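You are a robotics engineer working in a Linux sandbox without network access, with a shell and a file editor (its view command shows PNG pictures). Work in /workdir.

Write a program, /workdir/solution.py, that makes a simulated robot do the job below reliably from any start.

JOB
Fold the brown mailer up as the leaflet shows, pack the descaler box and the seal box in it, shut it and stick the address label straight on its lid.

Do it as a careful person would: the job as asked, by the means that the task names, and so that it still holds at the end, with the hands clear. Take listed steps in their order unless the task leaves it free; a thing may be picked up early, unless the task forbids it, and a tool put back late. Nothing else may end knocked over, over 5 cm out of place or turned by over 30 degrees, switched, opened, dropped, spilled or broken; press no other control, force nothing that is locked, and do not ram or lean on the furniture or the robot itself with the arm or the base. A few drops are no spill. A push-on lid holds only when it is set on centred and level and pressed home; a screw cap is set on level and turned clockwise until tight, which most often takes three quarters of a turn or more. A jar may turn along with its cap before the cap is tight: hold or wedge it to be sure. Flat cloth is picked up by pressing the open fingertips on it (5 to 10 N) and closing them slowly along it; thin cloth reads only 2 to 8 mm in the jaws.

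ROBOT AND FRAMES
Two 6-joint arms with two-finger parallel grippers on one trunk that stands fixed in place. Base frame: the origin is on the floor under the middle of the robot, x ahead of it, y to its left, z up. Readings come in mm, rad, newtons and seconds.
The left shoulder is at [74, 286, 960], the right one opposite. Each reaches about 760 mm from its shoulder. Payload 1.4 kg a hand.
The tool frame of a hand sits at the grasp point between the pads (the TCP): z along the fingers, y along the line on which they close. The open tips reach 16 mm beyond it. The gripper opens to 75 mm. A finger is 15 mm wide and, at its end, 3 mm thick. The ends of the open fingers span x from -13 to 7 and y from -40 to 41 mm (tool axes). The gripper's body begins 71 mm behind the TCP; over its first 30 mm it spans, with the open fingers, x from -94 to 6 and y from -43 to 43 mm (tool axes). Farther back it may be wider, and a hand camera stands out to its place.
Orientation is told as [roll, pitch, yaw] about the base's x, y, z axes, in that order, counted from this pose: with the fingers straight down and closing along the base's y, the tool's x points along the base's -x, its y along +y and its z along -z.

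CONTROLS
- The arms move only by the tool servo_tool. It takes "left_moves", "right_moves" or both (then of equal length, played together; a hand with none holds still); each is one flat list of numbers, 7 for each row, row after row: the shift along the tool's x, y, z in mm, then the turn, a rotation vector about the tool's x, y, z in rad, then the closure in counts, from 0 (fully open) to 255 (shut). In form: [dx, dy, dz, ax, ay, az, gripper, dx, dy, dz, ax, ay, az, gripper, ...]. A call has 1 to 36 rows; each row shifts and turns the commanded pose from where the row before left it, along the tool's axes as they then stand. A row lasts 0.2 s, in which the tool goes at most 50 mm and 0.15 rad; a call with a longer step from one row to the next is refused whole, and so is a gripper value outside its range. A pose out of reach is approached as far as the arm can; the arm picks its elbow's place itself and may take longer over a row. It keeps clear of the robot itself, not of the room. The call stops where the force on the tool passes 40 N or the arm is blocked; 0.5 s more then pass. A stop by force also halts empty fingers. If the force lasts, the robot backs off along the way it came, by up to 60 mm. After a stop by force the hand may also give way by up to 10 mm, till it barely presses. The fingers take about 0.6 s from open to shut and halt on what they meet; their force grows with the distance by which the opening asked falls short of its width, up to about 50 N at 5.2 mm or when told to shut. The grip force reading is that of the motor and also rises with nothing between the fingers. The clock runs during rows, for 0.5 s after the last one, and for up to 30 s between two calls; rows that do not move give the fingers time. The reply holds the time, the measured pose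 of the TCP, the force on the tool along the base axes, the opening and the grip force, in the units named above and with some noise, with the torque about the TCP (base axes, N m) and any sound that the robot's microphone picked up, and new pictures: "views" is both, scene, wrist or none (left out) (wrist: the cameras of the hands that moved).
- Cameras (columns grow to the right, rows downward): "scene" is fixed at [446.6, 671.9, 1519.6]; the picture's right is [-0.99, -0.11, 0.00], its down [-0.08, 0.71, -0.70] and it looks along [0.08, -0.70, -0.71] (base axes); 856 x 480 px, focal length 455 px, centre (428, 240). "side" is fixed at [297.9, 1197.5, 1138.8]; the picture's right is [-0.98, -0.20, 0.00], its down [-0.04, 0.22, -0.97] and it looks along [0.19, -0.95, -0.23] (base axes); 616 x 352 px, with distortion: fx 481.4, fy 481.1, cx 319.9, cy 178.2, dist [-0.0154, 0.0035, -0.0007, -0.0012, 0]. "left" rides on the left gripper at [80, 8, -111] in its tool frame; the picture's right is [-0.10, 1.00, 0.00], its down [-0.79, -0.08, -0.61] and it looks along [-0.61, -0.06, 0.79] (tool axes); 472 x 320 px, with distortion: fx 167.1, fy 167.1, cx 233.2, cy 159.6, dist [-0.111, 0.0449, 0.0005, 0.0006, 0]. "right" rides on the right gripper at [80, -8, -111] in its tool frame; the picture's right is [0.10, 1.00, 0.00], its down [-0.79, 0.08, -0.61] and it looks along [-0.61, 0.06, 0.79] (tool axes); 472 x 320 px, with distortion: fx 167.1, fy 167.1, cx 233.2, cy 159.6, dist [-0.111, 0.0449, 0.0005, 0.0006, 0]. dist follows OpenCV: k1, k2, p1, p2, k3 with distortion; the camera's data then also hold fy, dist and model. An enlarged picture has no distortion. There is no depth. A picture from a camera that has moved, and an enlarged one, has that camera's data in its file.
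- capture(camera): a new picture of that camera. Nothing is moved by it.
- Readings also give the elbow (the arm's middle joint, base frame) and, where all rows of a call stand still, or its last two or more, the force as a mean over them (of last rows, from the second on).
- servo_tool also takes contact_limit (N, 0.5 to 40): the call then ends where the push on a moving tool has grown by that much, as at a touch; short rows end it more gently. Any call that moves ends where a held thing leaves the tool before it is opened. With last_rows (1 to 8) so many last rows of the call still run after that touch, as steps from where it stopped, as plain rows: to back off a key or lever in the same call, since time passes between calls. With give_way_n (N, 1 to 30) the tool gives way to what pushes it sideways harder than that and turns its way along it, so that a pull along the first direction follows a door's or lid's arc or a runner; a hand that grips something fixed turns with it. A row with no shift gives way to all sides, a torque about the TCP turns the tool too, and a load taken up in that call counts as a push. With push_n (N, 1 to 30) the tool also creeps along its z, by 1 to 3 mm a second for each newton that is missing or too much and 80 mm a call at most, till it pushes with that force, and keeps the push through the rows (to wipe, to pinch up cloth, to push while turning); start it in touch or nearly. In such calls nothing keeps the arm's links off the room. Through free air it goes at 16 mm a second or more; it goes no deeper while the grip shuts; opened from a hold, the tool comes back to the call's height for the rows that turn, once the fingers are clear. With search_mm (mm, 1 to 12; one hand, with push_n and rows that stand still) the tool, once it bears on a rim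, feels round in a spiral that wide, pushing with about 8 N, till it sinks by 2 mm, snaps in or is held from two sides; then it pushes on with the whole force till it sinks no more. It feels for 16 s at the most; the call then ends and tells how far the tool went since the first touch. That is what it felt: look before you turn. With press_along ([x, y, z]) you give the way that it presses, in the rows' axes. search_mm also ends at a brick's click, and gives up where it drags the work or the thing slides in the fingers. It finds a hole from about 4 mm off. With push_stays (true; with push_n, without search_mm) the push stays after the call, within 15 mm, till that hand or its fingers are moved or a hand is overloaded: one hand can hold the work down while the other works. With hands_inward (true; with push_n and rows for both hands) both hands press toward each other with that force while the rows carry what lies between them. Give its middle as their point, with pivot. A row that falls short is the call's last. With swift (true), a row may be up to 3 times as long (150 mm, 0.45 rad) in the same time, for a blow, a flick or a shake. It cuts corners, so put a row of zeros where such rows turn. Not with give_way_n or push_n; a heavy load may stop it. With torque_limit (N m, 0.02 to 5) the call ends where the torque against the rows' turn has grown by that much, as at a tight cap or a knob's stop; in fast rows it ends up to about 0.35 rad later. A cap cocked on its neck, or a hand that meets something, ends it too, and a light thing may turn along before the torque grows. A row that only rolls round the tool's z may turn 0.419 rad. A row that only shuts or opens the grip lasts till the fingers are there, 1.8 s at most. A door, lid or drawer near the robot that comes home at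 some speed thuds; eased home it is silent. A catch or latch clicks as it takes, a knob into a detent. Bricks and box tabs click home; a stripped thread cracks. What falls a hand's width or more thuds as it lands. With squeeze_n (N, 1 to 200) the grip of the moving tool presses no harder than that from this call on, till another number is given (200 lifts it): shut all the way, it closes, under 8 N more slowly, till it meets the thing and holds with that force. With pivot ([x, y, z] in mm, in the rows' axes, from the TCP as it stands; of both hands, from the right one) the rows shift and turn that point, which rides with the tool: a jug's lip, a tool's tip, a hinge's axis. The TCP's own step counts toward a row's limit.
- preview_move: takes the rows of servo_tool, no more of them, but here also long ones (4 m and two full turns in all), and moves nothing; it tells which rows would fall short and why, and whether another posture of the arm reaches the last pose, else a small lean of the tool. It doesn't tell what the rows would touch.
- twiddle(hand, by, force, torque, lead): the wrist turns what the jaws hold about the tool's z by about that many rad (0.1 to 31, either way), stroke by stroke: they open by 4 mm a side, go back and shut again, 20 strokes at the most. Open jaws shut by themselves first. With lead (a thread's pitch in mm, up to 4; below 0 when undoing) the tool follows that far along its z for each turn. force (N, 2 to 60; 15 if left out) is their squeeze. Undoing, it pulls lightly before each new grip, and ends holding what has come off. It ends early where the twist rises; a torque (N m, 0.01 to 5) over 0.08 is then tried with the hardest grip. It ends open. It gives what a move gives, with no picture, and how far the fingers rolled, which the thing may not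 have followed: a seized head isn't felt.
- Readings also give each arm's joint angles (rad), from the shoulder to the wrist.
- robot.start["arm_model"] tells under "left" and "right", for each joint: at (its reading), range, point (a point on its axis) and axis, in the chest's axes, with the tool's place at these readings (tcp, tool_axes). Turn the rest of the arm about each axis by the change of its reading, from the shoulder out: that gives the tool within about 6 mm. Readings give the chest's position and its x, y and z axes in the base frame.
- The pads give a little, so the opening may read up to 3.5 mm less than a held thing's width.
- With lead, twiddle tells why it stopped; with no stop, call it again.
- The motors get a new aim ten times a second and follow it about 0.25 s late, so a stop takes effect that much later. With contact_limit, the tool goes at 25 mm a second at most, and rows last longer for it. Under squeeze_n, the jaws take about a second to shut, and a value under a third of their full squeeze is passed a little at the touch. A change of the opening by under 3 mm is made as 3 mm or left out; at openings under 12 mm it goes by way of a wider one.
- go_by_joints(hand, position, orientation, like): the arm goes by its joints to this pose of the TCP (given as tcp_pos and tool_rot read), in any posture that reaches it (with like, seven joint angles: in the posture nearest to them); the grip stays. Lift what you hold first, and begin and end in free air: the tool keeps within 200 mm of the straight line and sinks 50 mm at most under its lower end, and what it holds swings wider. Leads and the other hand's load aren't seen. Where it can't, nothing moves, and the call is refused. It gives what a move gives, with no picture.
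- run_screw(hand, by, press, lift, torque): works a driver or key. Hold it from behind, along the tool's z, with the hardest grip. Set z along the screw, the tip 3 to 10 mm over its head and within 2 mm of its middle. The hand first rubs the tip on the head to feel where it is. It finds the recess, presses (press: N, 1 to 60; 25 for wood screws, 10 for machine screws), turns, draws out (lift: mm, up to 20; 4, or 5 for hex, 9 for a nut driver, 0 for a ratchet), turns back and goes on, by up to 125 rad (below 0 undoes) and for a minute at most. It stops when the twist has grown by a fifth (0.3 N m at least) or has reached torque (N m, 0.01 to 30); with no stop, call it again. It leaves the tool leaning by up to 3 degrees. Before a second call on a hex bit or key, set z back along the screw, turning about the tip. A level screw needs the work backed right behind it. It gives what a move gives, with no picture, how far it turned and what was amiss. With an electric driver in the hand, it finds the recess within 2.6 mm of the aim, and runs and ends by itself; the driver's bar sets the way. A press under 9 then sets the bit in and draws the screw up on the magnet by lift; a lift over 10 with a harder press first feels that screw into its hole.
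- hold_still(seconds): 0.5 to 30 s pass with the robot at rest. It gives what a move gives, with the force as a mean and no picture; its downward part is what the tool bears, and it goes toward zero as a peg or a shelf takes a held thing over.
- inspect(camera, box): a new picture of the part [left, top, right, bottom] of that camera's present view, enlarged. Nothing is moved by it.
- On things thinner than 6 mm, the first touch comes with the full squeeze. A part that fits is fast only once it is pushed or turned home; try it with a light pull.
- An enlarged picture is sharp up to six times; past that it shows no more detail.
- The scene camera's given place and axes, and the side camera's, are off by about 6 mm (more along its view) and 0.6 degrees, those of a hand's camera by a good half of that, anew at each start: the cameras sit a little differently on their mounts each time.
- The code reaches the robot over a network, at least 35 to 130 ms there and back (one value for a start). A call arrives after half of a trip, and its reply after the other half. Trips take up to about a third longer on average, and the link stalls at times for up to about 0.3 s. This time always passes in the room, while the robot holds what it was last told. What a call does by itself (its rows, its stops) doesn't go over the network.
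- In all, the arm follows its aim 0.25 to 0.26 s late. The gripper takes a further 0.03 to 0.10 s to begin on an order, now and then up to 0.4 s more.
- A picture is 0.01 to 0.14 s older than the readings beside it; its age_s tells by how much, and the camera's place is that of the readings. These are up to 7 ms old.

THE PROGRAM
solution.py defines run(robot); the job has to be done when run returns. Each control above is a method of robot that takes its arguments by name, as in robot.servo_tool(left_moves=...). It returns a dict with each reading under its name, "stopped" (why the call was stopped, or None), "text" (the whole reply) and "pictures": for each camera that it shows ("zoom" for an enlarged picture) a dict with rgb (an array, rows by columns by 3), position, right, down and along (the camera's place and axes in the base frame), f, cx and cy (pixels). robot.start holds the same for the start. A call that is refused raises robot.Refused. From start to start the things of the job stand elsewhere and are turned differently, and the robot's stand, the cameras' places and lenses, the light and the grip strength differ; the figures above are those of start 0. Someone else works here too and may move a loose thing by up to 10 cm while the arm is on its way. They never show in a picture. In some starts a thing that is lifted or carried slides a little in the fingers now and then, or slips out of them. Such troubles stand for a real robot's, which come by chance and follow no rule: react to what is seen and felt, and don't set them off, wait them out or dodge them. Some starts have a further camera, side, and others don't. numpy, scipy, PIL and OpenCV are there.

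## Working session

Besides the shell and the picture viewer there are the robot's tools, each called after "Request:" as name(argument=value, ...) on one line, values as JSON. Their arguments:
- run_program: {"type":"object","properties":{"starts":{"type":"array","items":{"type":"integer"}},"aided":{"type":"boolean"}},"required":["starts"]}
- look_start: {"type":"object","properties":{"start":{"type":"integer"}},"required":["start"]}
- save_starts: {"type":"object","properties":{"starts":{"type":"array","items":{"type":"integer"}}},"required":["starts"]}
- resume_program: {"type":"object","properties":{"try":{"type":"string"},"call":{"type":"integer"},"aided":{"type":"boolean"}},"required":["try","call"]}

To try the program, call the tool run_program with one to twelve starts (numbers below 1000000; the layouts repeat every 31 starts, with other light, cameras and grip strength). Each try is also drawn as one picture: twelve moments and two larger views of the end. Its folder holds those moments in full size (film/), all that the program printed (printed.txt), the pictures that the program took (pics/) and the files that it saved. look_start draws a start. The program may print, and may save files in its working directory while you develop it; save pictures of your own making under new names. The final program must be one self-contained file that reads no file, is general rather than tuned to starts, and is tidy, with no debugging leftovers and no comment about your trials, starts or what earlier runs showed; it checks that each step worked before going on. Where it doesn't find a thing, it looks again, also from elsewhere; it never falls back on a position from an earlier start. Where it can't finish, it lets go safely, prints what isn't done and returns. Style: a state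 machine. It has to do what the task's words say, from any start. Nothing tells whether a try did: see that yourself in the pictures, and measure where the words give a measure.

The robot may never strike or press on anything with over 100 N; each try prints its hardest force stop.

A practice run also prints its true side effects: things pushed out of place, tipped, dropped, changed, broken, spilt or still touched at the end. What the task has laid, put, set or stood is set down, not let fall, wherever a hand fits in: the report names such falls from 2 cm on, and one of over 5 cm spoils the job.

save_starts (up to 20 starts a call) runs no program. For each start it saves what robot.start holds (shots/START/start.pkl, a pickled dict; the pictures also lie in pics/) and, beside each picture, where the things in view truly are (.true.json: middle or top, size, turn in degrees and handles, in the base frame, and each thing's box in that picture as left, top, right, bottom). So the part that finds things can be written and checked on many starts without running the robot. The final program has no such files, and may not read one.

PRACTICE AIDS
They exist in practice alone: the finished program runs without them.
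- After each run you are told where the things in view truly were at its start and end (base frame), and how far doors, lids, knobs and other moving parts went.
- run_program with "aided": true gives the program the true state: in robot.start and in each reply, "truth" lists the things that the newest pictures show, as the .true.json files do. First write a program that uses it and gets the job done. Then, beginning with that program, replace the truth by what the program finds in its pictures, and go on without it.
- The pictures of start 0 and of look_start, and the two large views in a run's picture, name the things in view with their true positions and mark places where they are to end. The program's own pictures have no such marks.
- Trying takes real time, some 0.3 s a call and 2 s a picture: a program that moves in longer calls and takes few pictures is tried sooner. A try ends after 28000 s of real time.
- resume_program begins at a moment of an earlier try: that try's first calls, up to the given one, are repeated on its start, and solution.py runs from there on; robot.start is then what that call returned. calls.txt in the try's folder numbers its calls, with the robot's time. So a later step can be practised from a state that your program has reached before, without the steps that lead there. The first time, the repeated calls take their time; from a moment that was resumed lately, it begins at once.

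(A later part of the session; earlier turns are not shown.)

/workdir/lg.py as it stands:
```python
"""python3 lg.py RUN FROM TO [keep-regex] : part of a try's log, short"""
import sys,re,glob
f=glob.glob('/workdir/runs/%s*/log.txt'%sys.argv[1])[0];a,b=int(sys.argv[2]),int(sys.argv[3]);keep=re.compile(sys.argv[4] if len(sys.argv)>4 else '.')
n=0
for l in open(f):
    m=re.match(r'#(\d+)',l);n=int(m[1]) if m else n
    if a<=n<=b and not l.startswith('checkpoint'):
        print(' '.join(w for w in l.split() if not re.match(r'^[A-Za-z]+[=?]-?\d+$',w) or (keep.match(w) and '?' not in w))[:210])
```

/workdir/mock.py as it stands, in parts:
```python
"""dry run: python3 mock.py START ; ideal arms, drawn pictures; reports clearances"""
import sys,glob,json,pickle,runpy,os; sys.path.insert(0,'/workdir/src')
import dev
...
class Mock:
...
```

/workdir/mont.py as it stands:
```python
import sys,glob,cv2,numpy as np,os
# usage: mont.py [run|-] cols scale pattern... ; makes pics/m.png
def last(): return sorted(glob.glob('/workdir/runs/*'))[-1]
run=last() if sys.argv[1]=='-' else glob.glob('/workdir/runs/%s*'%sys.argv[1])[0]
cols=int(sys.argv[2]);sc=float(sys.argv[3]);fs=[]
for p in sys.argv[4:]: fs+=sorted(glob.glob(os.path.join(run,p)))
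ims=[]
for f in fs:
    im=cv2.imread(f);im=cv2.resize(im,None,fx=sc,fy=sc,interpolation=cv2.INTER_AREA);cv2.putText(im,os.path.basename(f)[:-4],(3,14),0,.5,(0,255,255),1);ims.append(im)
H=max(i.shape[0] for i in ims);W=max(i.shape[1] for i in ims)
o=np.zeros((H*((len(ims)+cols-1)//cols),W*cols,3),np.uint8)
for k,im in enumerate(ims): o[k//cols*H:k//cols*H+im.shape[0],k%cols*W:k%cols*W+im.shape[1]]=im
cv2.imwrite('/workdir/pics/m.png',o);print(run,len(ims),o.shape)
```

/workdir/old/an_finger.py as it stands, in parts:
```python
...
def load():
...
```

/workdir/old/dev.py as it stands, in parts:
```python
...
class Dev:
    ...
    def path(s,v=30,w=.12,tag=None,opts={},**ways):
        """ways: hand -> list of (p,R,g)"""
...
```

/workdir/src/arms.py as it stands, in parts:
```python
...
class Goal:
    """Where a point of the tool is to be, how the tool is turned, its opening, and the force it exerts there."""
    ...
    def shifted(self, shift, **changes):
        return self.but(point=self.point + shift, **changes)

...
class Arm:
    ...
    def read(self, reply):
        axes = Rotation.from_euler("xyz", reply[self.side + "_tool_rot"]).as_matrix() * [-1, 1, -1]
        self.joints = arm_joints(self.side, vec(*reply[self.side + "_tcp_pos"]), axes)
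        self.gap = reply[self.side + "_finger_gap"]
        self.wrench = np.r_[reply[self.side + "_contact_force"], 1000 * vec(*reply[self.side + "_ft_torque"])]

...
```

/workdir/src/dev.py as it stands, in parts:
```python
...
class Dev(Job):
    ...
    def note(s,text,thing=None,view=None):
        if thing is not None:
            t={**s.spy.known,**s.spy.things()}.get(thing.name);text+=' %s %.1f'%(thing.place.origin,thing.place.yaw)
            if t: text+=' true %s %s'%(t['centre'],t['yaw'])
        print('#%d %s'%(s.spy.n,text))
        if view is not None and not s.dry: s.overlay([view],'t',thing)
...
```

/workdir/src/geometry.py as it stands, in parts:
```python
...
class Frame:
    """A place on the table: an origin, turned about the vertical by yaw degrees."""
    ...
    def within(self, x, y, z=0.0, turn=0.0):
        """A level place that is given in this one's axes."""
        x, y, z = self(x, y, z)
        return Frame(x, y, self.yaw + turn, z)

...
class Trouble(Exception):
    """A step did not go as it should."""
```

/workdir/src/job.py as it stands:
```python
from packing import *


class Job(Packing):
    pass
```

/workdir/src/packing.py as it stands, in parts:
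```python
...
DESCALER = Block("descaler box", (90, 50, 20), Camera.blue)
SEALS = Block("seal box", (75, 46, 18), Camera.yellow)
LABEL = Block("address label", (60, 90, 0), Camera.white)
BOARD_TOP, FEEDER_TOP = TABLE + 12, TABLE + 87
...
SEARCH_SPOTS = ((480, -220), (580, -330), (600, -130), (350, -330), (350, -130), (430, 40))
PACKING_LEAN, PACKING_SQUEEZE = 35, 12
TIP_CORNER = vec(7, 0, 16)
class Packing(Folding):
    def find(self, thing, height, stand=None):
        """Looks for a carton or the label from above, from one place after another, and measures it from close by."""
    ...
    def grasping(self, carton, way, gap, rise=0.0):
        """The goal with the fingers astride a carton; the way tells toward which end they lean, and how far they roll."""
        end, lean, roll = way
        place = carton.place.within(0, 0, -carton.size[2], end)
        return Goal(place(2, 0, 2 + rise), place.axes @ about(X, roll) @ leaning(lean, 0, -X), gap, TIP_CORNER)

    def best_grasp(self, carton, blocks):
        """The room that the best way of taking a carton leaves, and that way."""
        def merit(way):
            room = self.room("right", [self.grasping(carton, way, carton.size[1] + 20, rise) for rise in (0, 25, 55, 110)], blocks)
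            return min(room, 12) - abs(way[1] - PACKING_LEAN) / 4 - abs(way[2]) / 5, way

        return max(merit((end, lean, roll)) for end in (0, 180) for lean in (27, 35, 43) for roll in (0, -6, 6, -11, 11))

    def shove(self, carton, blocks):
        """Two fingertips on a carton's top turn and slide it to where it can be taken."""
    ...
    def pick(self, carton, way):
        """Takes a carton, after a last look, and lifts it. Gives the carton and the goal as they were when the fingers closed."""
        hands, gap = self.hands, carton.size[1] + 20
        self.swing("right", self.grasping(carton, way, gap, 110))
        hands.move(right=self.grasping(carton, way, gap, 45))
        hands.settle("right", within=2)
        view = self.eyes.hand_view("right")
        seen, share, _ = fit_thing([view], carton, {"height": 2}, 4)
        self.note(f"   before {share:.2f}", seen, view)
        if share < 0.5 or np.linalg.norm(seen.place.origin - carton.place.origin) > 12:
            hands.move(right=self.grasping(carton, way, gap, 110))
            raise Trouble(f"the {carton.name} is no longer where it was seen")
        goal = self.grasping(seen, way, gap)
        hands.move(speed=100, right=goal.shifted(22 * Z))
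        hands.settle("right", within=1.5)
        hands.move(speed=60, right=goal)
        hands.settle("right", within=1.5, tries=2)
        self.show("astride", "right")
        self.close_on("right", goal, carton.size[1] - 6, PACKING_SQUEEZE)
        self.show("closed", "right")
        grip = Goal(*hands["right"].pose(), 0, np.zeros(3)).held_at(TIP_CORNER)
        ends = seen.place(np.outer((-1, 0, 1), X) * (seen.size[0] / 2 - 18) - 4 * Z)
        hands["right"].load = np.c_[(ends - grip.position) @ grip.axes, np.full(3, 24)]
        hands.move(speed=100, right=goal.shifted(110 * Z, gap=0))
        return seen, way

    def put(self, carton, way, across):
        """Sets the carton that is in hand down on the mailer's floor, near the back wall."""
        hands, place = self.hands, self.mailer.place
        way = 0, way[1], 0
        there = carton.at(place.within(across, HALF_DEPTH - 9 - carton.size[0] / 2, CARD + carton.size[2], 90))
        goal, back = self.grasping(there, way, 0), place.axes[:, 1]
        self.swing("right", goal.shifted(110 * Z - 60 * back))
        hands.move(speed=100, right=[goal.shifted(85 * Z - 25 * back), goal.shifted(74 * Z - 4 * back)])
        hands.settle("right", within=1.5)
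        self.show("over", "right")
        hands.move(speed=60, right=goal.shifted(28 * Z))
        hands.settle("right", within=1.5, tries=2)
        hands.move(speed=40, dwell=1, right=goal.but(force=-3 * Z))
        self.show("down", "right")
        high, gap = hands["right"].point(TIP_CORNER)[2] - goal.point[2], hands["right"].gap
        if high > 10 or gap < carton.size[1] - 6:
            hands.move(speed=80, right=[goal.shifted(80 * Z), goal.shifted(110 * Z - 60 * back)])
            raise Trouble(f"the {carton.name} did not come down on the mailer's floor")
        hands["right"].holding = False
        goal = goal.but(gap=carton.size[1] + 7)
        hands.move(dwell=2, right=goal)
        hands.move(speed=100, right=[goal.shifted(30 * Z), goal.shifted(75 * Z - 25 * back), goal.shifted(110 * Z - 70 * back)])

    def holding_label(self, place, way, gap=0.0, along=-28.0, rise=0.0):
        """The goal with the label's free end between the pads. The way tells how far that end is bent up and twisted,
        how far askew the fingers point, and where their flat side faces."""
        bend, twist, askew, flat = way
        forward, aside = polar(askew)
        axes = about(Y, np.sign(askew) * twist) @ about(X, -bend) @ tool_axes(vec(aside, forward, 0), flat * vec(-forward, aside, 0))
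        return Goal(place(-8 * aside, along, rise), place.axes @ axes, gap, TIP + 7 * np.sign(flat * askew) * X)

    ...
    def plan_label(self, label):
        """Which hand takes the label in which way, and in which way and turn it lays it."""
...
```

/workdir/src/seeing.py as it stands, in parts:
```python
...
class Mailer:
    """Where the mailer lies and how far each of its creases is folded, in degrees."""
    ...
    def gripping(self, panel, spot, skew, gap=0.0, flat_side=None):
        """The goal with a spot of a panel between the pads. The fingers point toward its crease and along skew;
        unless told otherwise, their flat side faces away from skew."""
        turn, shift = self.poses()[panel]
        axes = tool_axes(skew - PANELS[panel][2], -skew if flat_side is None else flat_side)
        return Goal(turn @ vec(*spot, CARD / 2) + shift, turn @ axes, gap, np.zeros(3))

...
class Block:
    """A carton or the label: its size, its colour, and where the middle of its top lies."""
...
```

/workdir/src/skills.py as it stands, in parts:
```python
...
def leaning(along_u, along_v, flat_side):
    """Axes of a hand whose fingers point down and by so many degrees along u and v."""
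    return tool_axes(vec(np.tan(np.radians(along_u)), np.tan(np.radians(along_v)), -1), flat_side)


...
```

Request:
resume_program(try="082_start0", call=656, aided=true)

```text
start 0: the program ran to its end; ended at 1093 s after 71 calls; force stops 0; side effects: none; picture: runs/086_start0/film.png
truly, at the start (base frame, mm): brown mailer middle [424.0, 115.0, 741.0], turned -84.0 degrees; descaler box middle [561.0, -416.0, 762.0], turned -17.0 degrees; brown mailer inside top [428.0, 115.0, 743.0], turned -84.0 degrees; seal box middle [586.0, -335.0, 761.0], turned -17.0 degrees; address label middle [616.0, -241.0, 827.0], turned -17.0 degrees; brown mailer right front ear middle [345.0, -16.0, 741.0], turned to -0.0 degrees (shut 90.0, open 0.0); brown mailer front wall middle [332.0, 106.0, 741.0], turned to 0.0 degrees (shut 90.0, open 0.0); brown mailer right outer wall middle [437.0, -15.0, 741.0], turned to 0.0 degrees (shut 90.0, open 0.0); brown mailer right wall top middle [440.0, -49.0, 741.0], turned to 0.0 degrees (shut 90.0, open 0.0); brown mailer left front ear middle [321.0, 228.0, 741.0], turned to -0.0 degrees (shut 90.0, open 0.0); brown mailer right inner wall middle [443.0, -84.0, 741.0], turned to 0.0 degrees (shut 90.0, open 0.0); brown mailer left outer wall middle [412.0, 244.0, 741.0], turned to 0.0 degrees (shut 90.0, open 0.0); brown mailer right back ear middle [527.0, 2.0, 741.0], turned to 0.0 degrees (shut 90.0, open 0.0); brown mailer back wall middle [517.0, 124.0, 741.0], turned to -0.0 degrees (shut 90.0, open 0.0); brown mailer left wall top middle [408.0, 279.0, 741.0], turned to 0.0 degrees (shut 90.0, open 0.0); brown mailer left inner wall middle [405.0, 313.0, 741.0], turned to 0.0 degrees (shut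 90.0, open 0.0)
truly, at the end (base frame, mm): descaler box middle [561.0, -416.0, 762.0], turned -17.0 degrees; seal box middle [586.0, -335.0, 761.0], turned -17.0 degrees; address label middle [353.0, 149.0, 804.0], turned 86.0 degrees; brown mailer left wall top middle [356.0, 254.0, 805.0], turned to 80.8 degrees (shut 90.0, open 0.0); brown mailer left outer wall middle [356.0, 258.0, 773.0], turned to 89.6 degrees (shut 90.0, open 0.0); brown mailer left lid wing middle [356.0, 245.0, 779.0], turned to 91.8 degrees (shut 90.0, open 0.0)
truly, parts that move: brown mailer right front ear turns from 90 (shut) to 0 (open) degrees: -0 at the start, -0 to 89.6 on the way, 89.5 at the end; brown mailer front wall turns from 90 (shut) to 0 (open) degrees: 0 at the start, 0 to 89.3 on the way, 89.3 at the end; brown mailer right outer wall turns from 90 (shut) to 0 (open) degrees: 0 at the start, 0 to 89.7 on the way, 89.7 at the end; brown mailer right wall top turns from 90 (shut) to 0 (open) degrees: 0 at the start, 0 to 79.7 on the way, 79.7 at the end; brown mailer left front ear turns from 90 (shut) to 0 (open) degrees: -0 at the start, -0 to -0 on the way, -0 at the end; brown mailer right inner wall turns from 90 (shut) to 0 (open) degrees: 0 at the start, 0 to 99.5 on the way, 99.5 at the end; brown mailer left outer wall turns from 90 (shut) to 0 (open) degrees: 0 at the start, 0 to 89.6 on the way, 89.6 at the end; brown mailer right back ear turns from 90 (shut) to 0 (open) degrees: 0 at the start, 0 to 0 on the way, 0 at the end
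reached K3
```

```bash
cd /workdir; python3 lg.py 086 0 9999 'LID'; python3 mont.py 086 4 0.55 'pics/*zoom.png'
```

```text
#659 address label from (480, -220): 0.91 [ 613. -248. 827.] -18
#662 close 0.91 1.00 [ 612.5 -245.6 828.7] -17.5 true [616.0, -241.0, 827.0] -17.0
(11.2125, 'right', (35, 0, 60, 1), (40, 0, 60, 1), 180)
#662 MARK K1 | y0 LID=91
#669 astride |r e-1,0,-1 F0,-1,1 o6 | y0
peeled [[618.0, -214.0, 915.0], -26.0, 42, [881.0, 949.0]]
#674 MARK K2 | y0
#681 laid |r e-1,0,0 F2,0,1 o5 | y0 LID=91
#686 pinned |r e-1,1,0 F2,0,1 o5 |l e2,1,3 F-1,3,-10 o25 | y0 LID=91
stuck [[353.0, 149.0, 804.0], 86.0, 2, [802.0, 806.0]]
#694 MARK K3 | y0
#702 dab 38 |l e-0,1,-2 F-0,1,-7 o12 | y0 LID=91
#705 dab 27 |l e-3,2,-1 F-0,1,-7 o12 | y0 LID=91
#708 dab 16 |l e0,1,-1 F-0,1,-8 o14 | y0 LID=91
#711 dab 5 |l e-1,0,-0 F-0,1,-8 o15 | y0 LID=91
#714 dab -5 |l e-1,1,0 F-0,1,-8 o16 | y0 LID=91
#717 dab -16 |l e-1,-1,1 F-0,1,-8 o17 | y0 LID=91
#720 dab -27 |l e0,1,1 F-0,1,-8 o18 | y0 LID=91
#723 dab -38 |l e-1,-0,2 F-0,1,-9 o19 | y0 LID=91
dabbed [[353.0, 149.0, 804.0], 86.0, 2, [802.0, 806.0]]
/workdir/runs/086_start0 9 (792, 1884, 3)
```

View /workdir/pics/m.png

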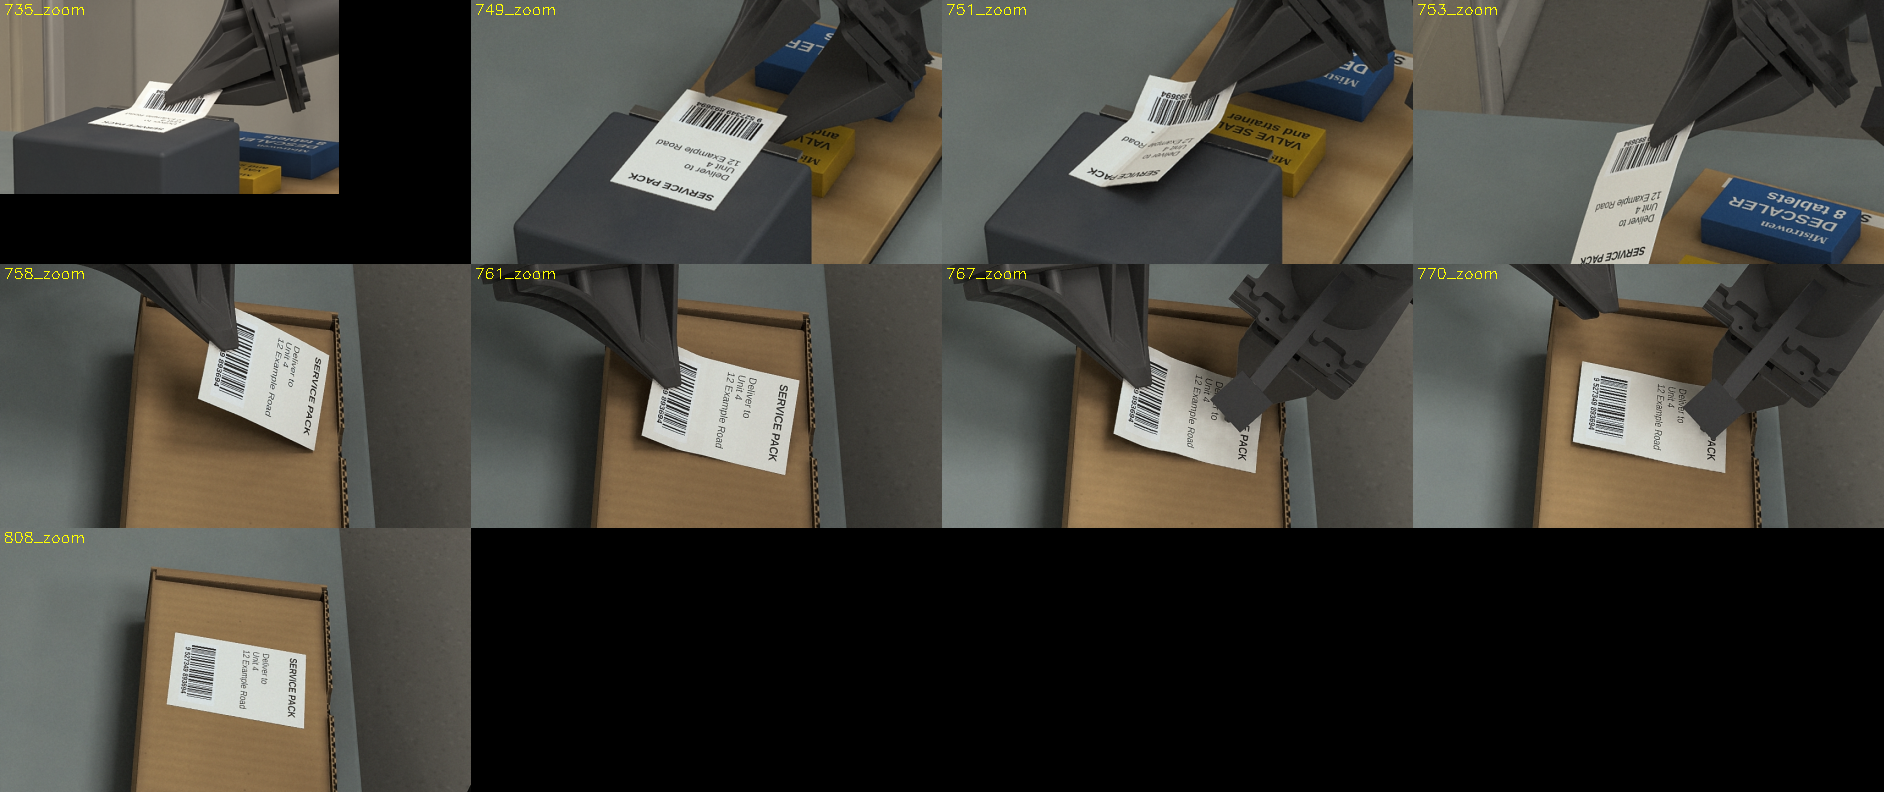

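```bash
cd /workdir
cat > /tmp/s/p2.py <<'EOF'
import sys,json,pickle,time; sys.path.insert(0,'/workdir/src'); sys.path.insert(0,'/workdir')
from mock import *
lay=json.load(open('/workdir/layouts.json'))
d=Dev(Mock(0));d.dry=True
for n in (3,5,16,24,26):
    x,y,a=lay[str(n)]['label'];L=Frame(x,y,np.degrees(a),827);label=LABEL.at(L)
    d.fixtures = [Block("feeder", (120, 118, 75), place=label.place.within(0, 38)),Block("board", (160, 340, 12), place=label.place.within(0, -68, BOARD_TOP - FEEDER_TOP))]
    for pl in(Frame(480,150,-105),Frame(520,150,-105),Frame(430,150,-75),Frame(430,150,-60),Frame(400,220,-60),Frame(430,150,-140)):
        d.mailer=Mailer(pl);r=d.plan_label(label);print(n,pl.origin[:2],pl.yaw,'%.0f %s'%(r[0],str(r[1:]).replace(' ','')),flush=True)
EOF
python3 /tmp/s/p2.py
```

```text
3 [480. 150.] -105.0 -43 ('left',(20,12,-90,-1),(50,36,-90,-1),180)
3 [520. 150.] -105.0 -40 ('left',(50,0,-60,-1),(50,36,-60,-1),0)
3 [430. 150.] -75.0 10 ('left',(20,0,-70,-1),(40,12,-70,-1),180)
3 [430. 150.] -60.0 11 ('left',(20,0,-70,-1),(30,12,-70,-1),180)
3 [400. 220.] -60.0 11 ('left',(20,0,-70,-1),(30,12,-70,-1),180)
3 [430. 150.] -140.0 8 ('left',(20,0,-70,-1),(50,12,-70,-1),0)
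5 [480. 150.] -105.0 -43 ('left',(20,12,-90,-1),(50,36,-90,-1),180)
5 [520. 150.] -105.0 -40 ('left',(50,0,-60,-1),(50,36,-60,-1),0)
5 [430. 150.] -75.0 10 ('left',(20,0,-70,-1),(40,12,-70,-1),180)
5 [430. 150.] -60.0 11 ('left',(20,0,-70,-1),(30,12,-70,-1),180)
5 [400. 220.] -60.0 11 ('left',(20,0,-70,-1),(30,12,-70,-1),180)
5 [430. 150.] -140.0 8 ('left',(20,0,-70,-1),(50,12,-70,-1),0)
16 [480. 150.] -105.0 6 ('right',(20,36,-90,-1),(40,12,-90,-1),0)
16 [520. 150.] -105.0 6 ('right',(20,36,-90,-1),(40,12,-90,-1),0)
16 [430. 150.] -75.0 10 ('left',(20,0,-70,-1),(40,12,-70,-1),180)
16 [430. 150.] -60.0 11 ('left',(35,0,-60,-1),(40,0,-60,-1),180)
16 [400. 220.] -60.0 11 ('left',(20,0,-70,-1),(30,12,-70,-1),180)
16 [430. 150.] -140.0 10 ('left',(35,0,-60,-1),(50,0,-60,-1),0)
24 [480. 150.] -105.0 6 ('right',(20,36,90,1),(40,12,90,1),180)
24 [520. 150.] -105.0 6 ('right',(20,36,90,1),(40,12,90,1),180)
24 [430. 150.] -75.0 9 ('left',(20,0,-80,-1),(40,12,-80,-1),180)
24 [430. 150.] -60.0 11 ('left',(35,0,-70,-1),(30,12,-70,-1),180)
24 [400. 220.] -60.0 11 ('left',(35,0,-70,-1),(30,12,-70,-1),180)
24 [430. 150.] -140.0 8 ('left',(35,0,-70,-1),(50,12,-70,-1),0)
26 [480. 150.] -105.0 1 ('right',(35,36,80,1),(22,24,80,1),180)
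26 [520. 150.] -105.0 1 ('right',(35,36,80,1),(30,24,80,1),180)
26 [430. 150.] -75.0 6 ('left',(20,36,70,1),(50,0,70,1),0)
26 [430. 150.] -60.0 13 ('right',(20,0,0,1),(40,0,0,1),0)
26 [400. 220.] -60.0 13 ('right',(20,0,-10,1),(30,0,-10,1),0)
26 [430. 150.] -140.0 8 ('right',(50,0,20,1),(30,0,20,1),180)
```

```bash
cd /workdir; python3 - <<'EOF'
p='src/packing.py';s=open(p).read()
s=s.replace('''    def holding_label(self, place''','''    def pack(self, carton, across):
        """Takes a carton from where it lies, bringing it within reach first if need be, and puts it in the mailer."""
        for _ in range(3):
            carton = self.cartons[carton.name] = self.find(carton, BOARD_TOP + carton.size[2])[0]
            blocks = self.fixtures + [self.label] + [other for other in self.cartons.values() if other is not carton]
            room, way = self.best_grasp(carton, blocks)
            self.note(f"grasp {room:.0f} {way}")
            if room > 0:
                self.put(self.pick(carton, way), way, across)
                return self.cartons.pop(carton.name)
            self.shove(carton, blocks)
        raise Trouble(f"the {carton.name} could not be brought within reach")

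    def holding_label(self, place''')
s=s.replace("        return seen, way\n","        return seen\n").replace('''"""Takes a carton, after a last look, and lifts it. Gives the carton and the goal as they were when the fingers closed."""''','''"""Takes a carton, after a last look, and lifts it."""''')
open(p,'w').write(s)
EOF
cat > /tmp/s/p4.py <<'EOF'
import sys,json,pickle,time; sys.path.insert(0,'/workdir/src'); sys.path.insert(0,'/workdir')
from mock import *
d=Dev(Mock(0));d.dry=True
for x,y,a in((385,160,-90),(385,160,-75),(385,160,-60),(400,160,-75),(400,180,-70),(385,200,-60),(410,170,-65)):
    P=Frame(x,y,a);o='%s'%((x,y,a),)
    for lean in(27,35,43):
        for c,u in((DESCALER,-31),(SEALS,33)):
            g=d.grasping(c.at(P.within(u,HALF_DEPTH-9-c.size[0]/2,CARD+c.size[2],90)),(0,lean,0),57);b=P.axes[:,1]
            o+=' %.0f'%d.room('right',[g,g.shifted(74*Z),g.shifted(110*Z-60*b)])
        o+=' |'
    g=Mailer(P,{'front':90}).gripping('front',(-48,-104),1.15*U,36);o+=' left %.0f'%d.room('left',[g,g.shifted(85*Z)])
    g=Mailer(P,{'front':90}).gripping('front',(-30,-104),0.43*U,36);o+=' %.0f'%d.room('left',[g,g.shifted(85*Z)])
    print(o)
EOF
python3 /tmp/s/p4.py; grep -n "checkpoint\|MARK\|seen" runs/077_start0/log.txt | cut -c1-200
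```

```text
(385, 160, -90) -27 18 | -9 -3 | -25 -17 | left 34 65
(385, 160, -75) -10 28 | -9 9 | -26 -2 | left 34 58
(385, 160, -60) -5 31 | -1 34 | -14 25 | left 16 44
(400, 160, -75) -17 19 | 1 23 | -11 13 | left 34 65
(400, 180, -70) -29 -7 | -0 30 | -8 21 | left 34 61
(385, 200, -60) -29 -4 | -8 32 | -14 25 | left 18 44
(410, 170, -65) -20 -5 | 3 42 | 6 26 | left 32 65
2:   seen  q0.88 ~0 ~1 [381.7 159.5] -91.9 front=90 back=88 lid=-7 flap=53 lfe=90 lbe=90 lw=91 lo=90 lr=90 li=90 rfe=90 rbe=90 rw=91 ro=90 rr=90 ri=90
10:   seen  q0.78 ~0 ~2 [375.4 156.9] -93.3 front=90 back=88 lid=8 flap=48 lfe=90 lbe=90 lw=91 lo=90 lr=90 li=90 rfe=90 rbe=90 rw=91 ro=90 rr=90 ri=90
11:#602 MARK W7 | 376,160,741 y-93 B=90 F=90 LI?98 lw=91 LO=89 LT=80 LID=3 rfe=89 RI=99 rw=91 RO=89 RT=79 TF=55
12:checkpoint W7 call 602
17:   seen  q0.80 ~0 ~2 [369.1 155.5] -93.5 front=90 back=88 lid=24 flap=54 lfe=90 lbe=90 lw=91 lo=90 lr=90 li=90 rfe=90 rbe=90 rw=91 ro=90 rr=90 ri=90
18:#615 MARK L1 | 369,157,741 y-92 B?91 F?90 LI=98 lw=91 LO=89 LT=80 LID?20 rfe?89 RI?99 rw?91 RO?89 RT?79 TF?55
19:checkpoint L1 call 615
```

```bash
cd /workdir; sed -i 's/PACKING_LEAN, PACKING_SQUEEZE = 35, 12/PACKING_LEAN, PACKING_SQUEEZE = 38, 12/; s/for lean in (27, 35, 43)/for lean in (32, 38, 44)/; s/HALF_DEPTH - 9 - carton.size\[0\] \/ 2, CARD/4, CARD/' src/packing.py
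cat > /tmp/s/p4.py <<'EOF'
import sys,json,pickle,time; sys.path.insert(0,'/workdir/src'); sys.path.insert(0,'/workdir')
from mock import *
d=Dev(Mock(0));d.dry=True
for x,y,a in((410,170,-65),(430,170,-65),(430,170,-55),(415,190,-56),(440,150,-65),(415,225,-56),(430,185,-50)):
    P=Frame(x,y,a);o='%s'%((x,y,a),)
    for lean in(32,38,44):
        for c,u in((DESCALER,-31),(SEALS,33)):
            g=d.grasping(c.at(P.within(u,4,CARD+c.size[2],90)),(0,lean,0),57);b=P.axes[:,1]
            o+=' '+'/'.join('%.0f'%d.room('right',[k]) for k in[g,g.shifted(74*Z),g.shifted(110*Z-60*b)])
        o+=' |'
    g=Goal(P(95, -10, 25), P.axes @ leaning(0, 36, -V), 34);o+=' hold %.0f'%d.room('right',[g,g.shifted(58*Z)]);o+=' ymin %.0f'%min(P(98,-63,0)[1],P(142,90,0)[1])
    print(o)
EOF
python3 /tmp/s/p4.py; grep  "seen" runs/069_start0/log.txt | cut -c1-100 | tail -3
```

```text
(410, 170, -65) 6/-9/20 43/40/44 | 38/27/8 39/64/35 | 24/52/2 24/79/29 | hold 58 ymin 55
(430, 170, -65) -9/-18/35 39/26/63 | 26/13/28 39/53/54 | 24/43/22 24/74/49 | hold 58 ymin 55
(430, 170, -55) 8/-7/49 38/26/72 | 39/32/40 39/55/77 | 24/57/35 24/76/72 | hold 58 ymin 54
(415, 190, -56) -8/-18/34 31/16/66 | 29/17/24 39/48/59 | 24/47/19 24/70/54 | hold 58 ymin 74
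(440, 150, -65) 9/-7/47 43/38/73 | 39/30/37 39/62/64 | 24/55/32 24/80/59 | hold 58 ymin 35
(415, 225, -56) -38/-48/-5 -12/-21/39 | -15/-23/24 25/11/59 | 16/4/19 24/44/54 | hold 52 ymin 109
(430, 185, -50) -5/-15/47 22/4/63 | 34/22/49 39/42/84 | 24/51/44 24/66/84 | hold 58 ymin 69grep: runs/069_start0/log.txt: No such file or directory
```

```bash
cd /workdir; ls; wc -l src/*.py
```

```text
fit.py
layouts.json
lg.py
mock.py
mont.py
old
pics
plot.py
rect.py
runs
scan.py
shots
solution.py
src
start0
state_a.pkl
state_b.pkl
t_vis.py
truepose.json
   320 src/arms.py
   253 src/cameras.py
    87 src/dev.py
   547 src/folding.py
    78 src/geometry.py
     5 src/job.py
    71 src/mailer.py
   241 src/packing.py
   241 src/seeing.py
   243 src/skills.py
  2086 total
```

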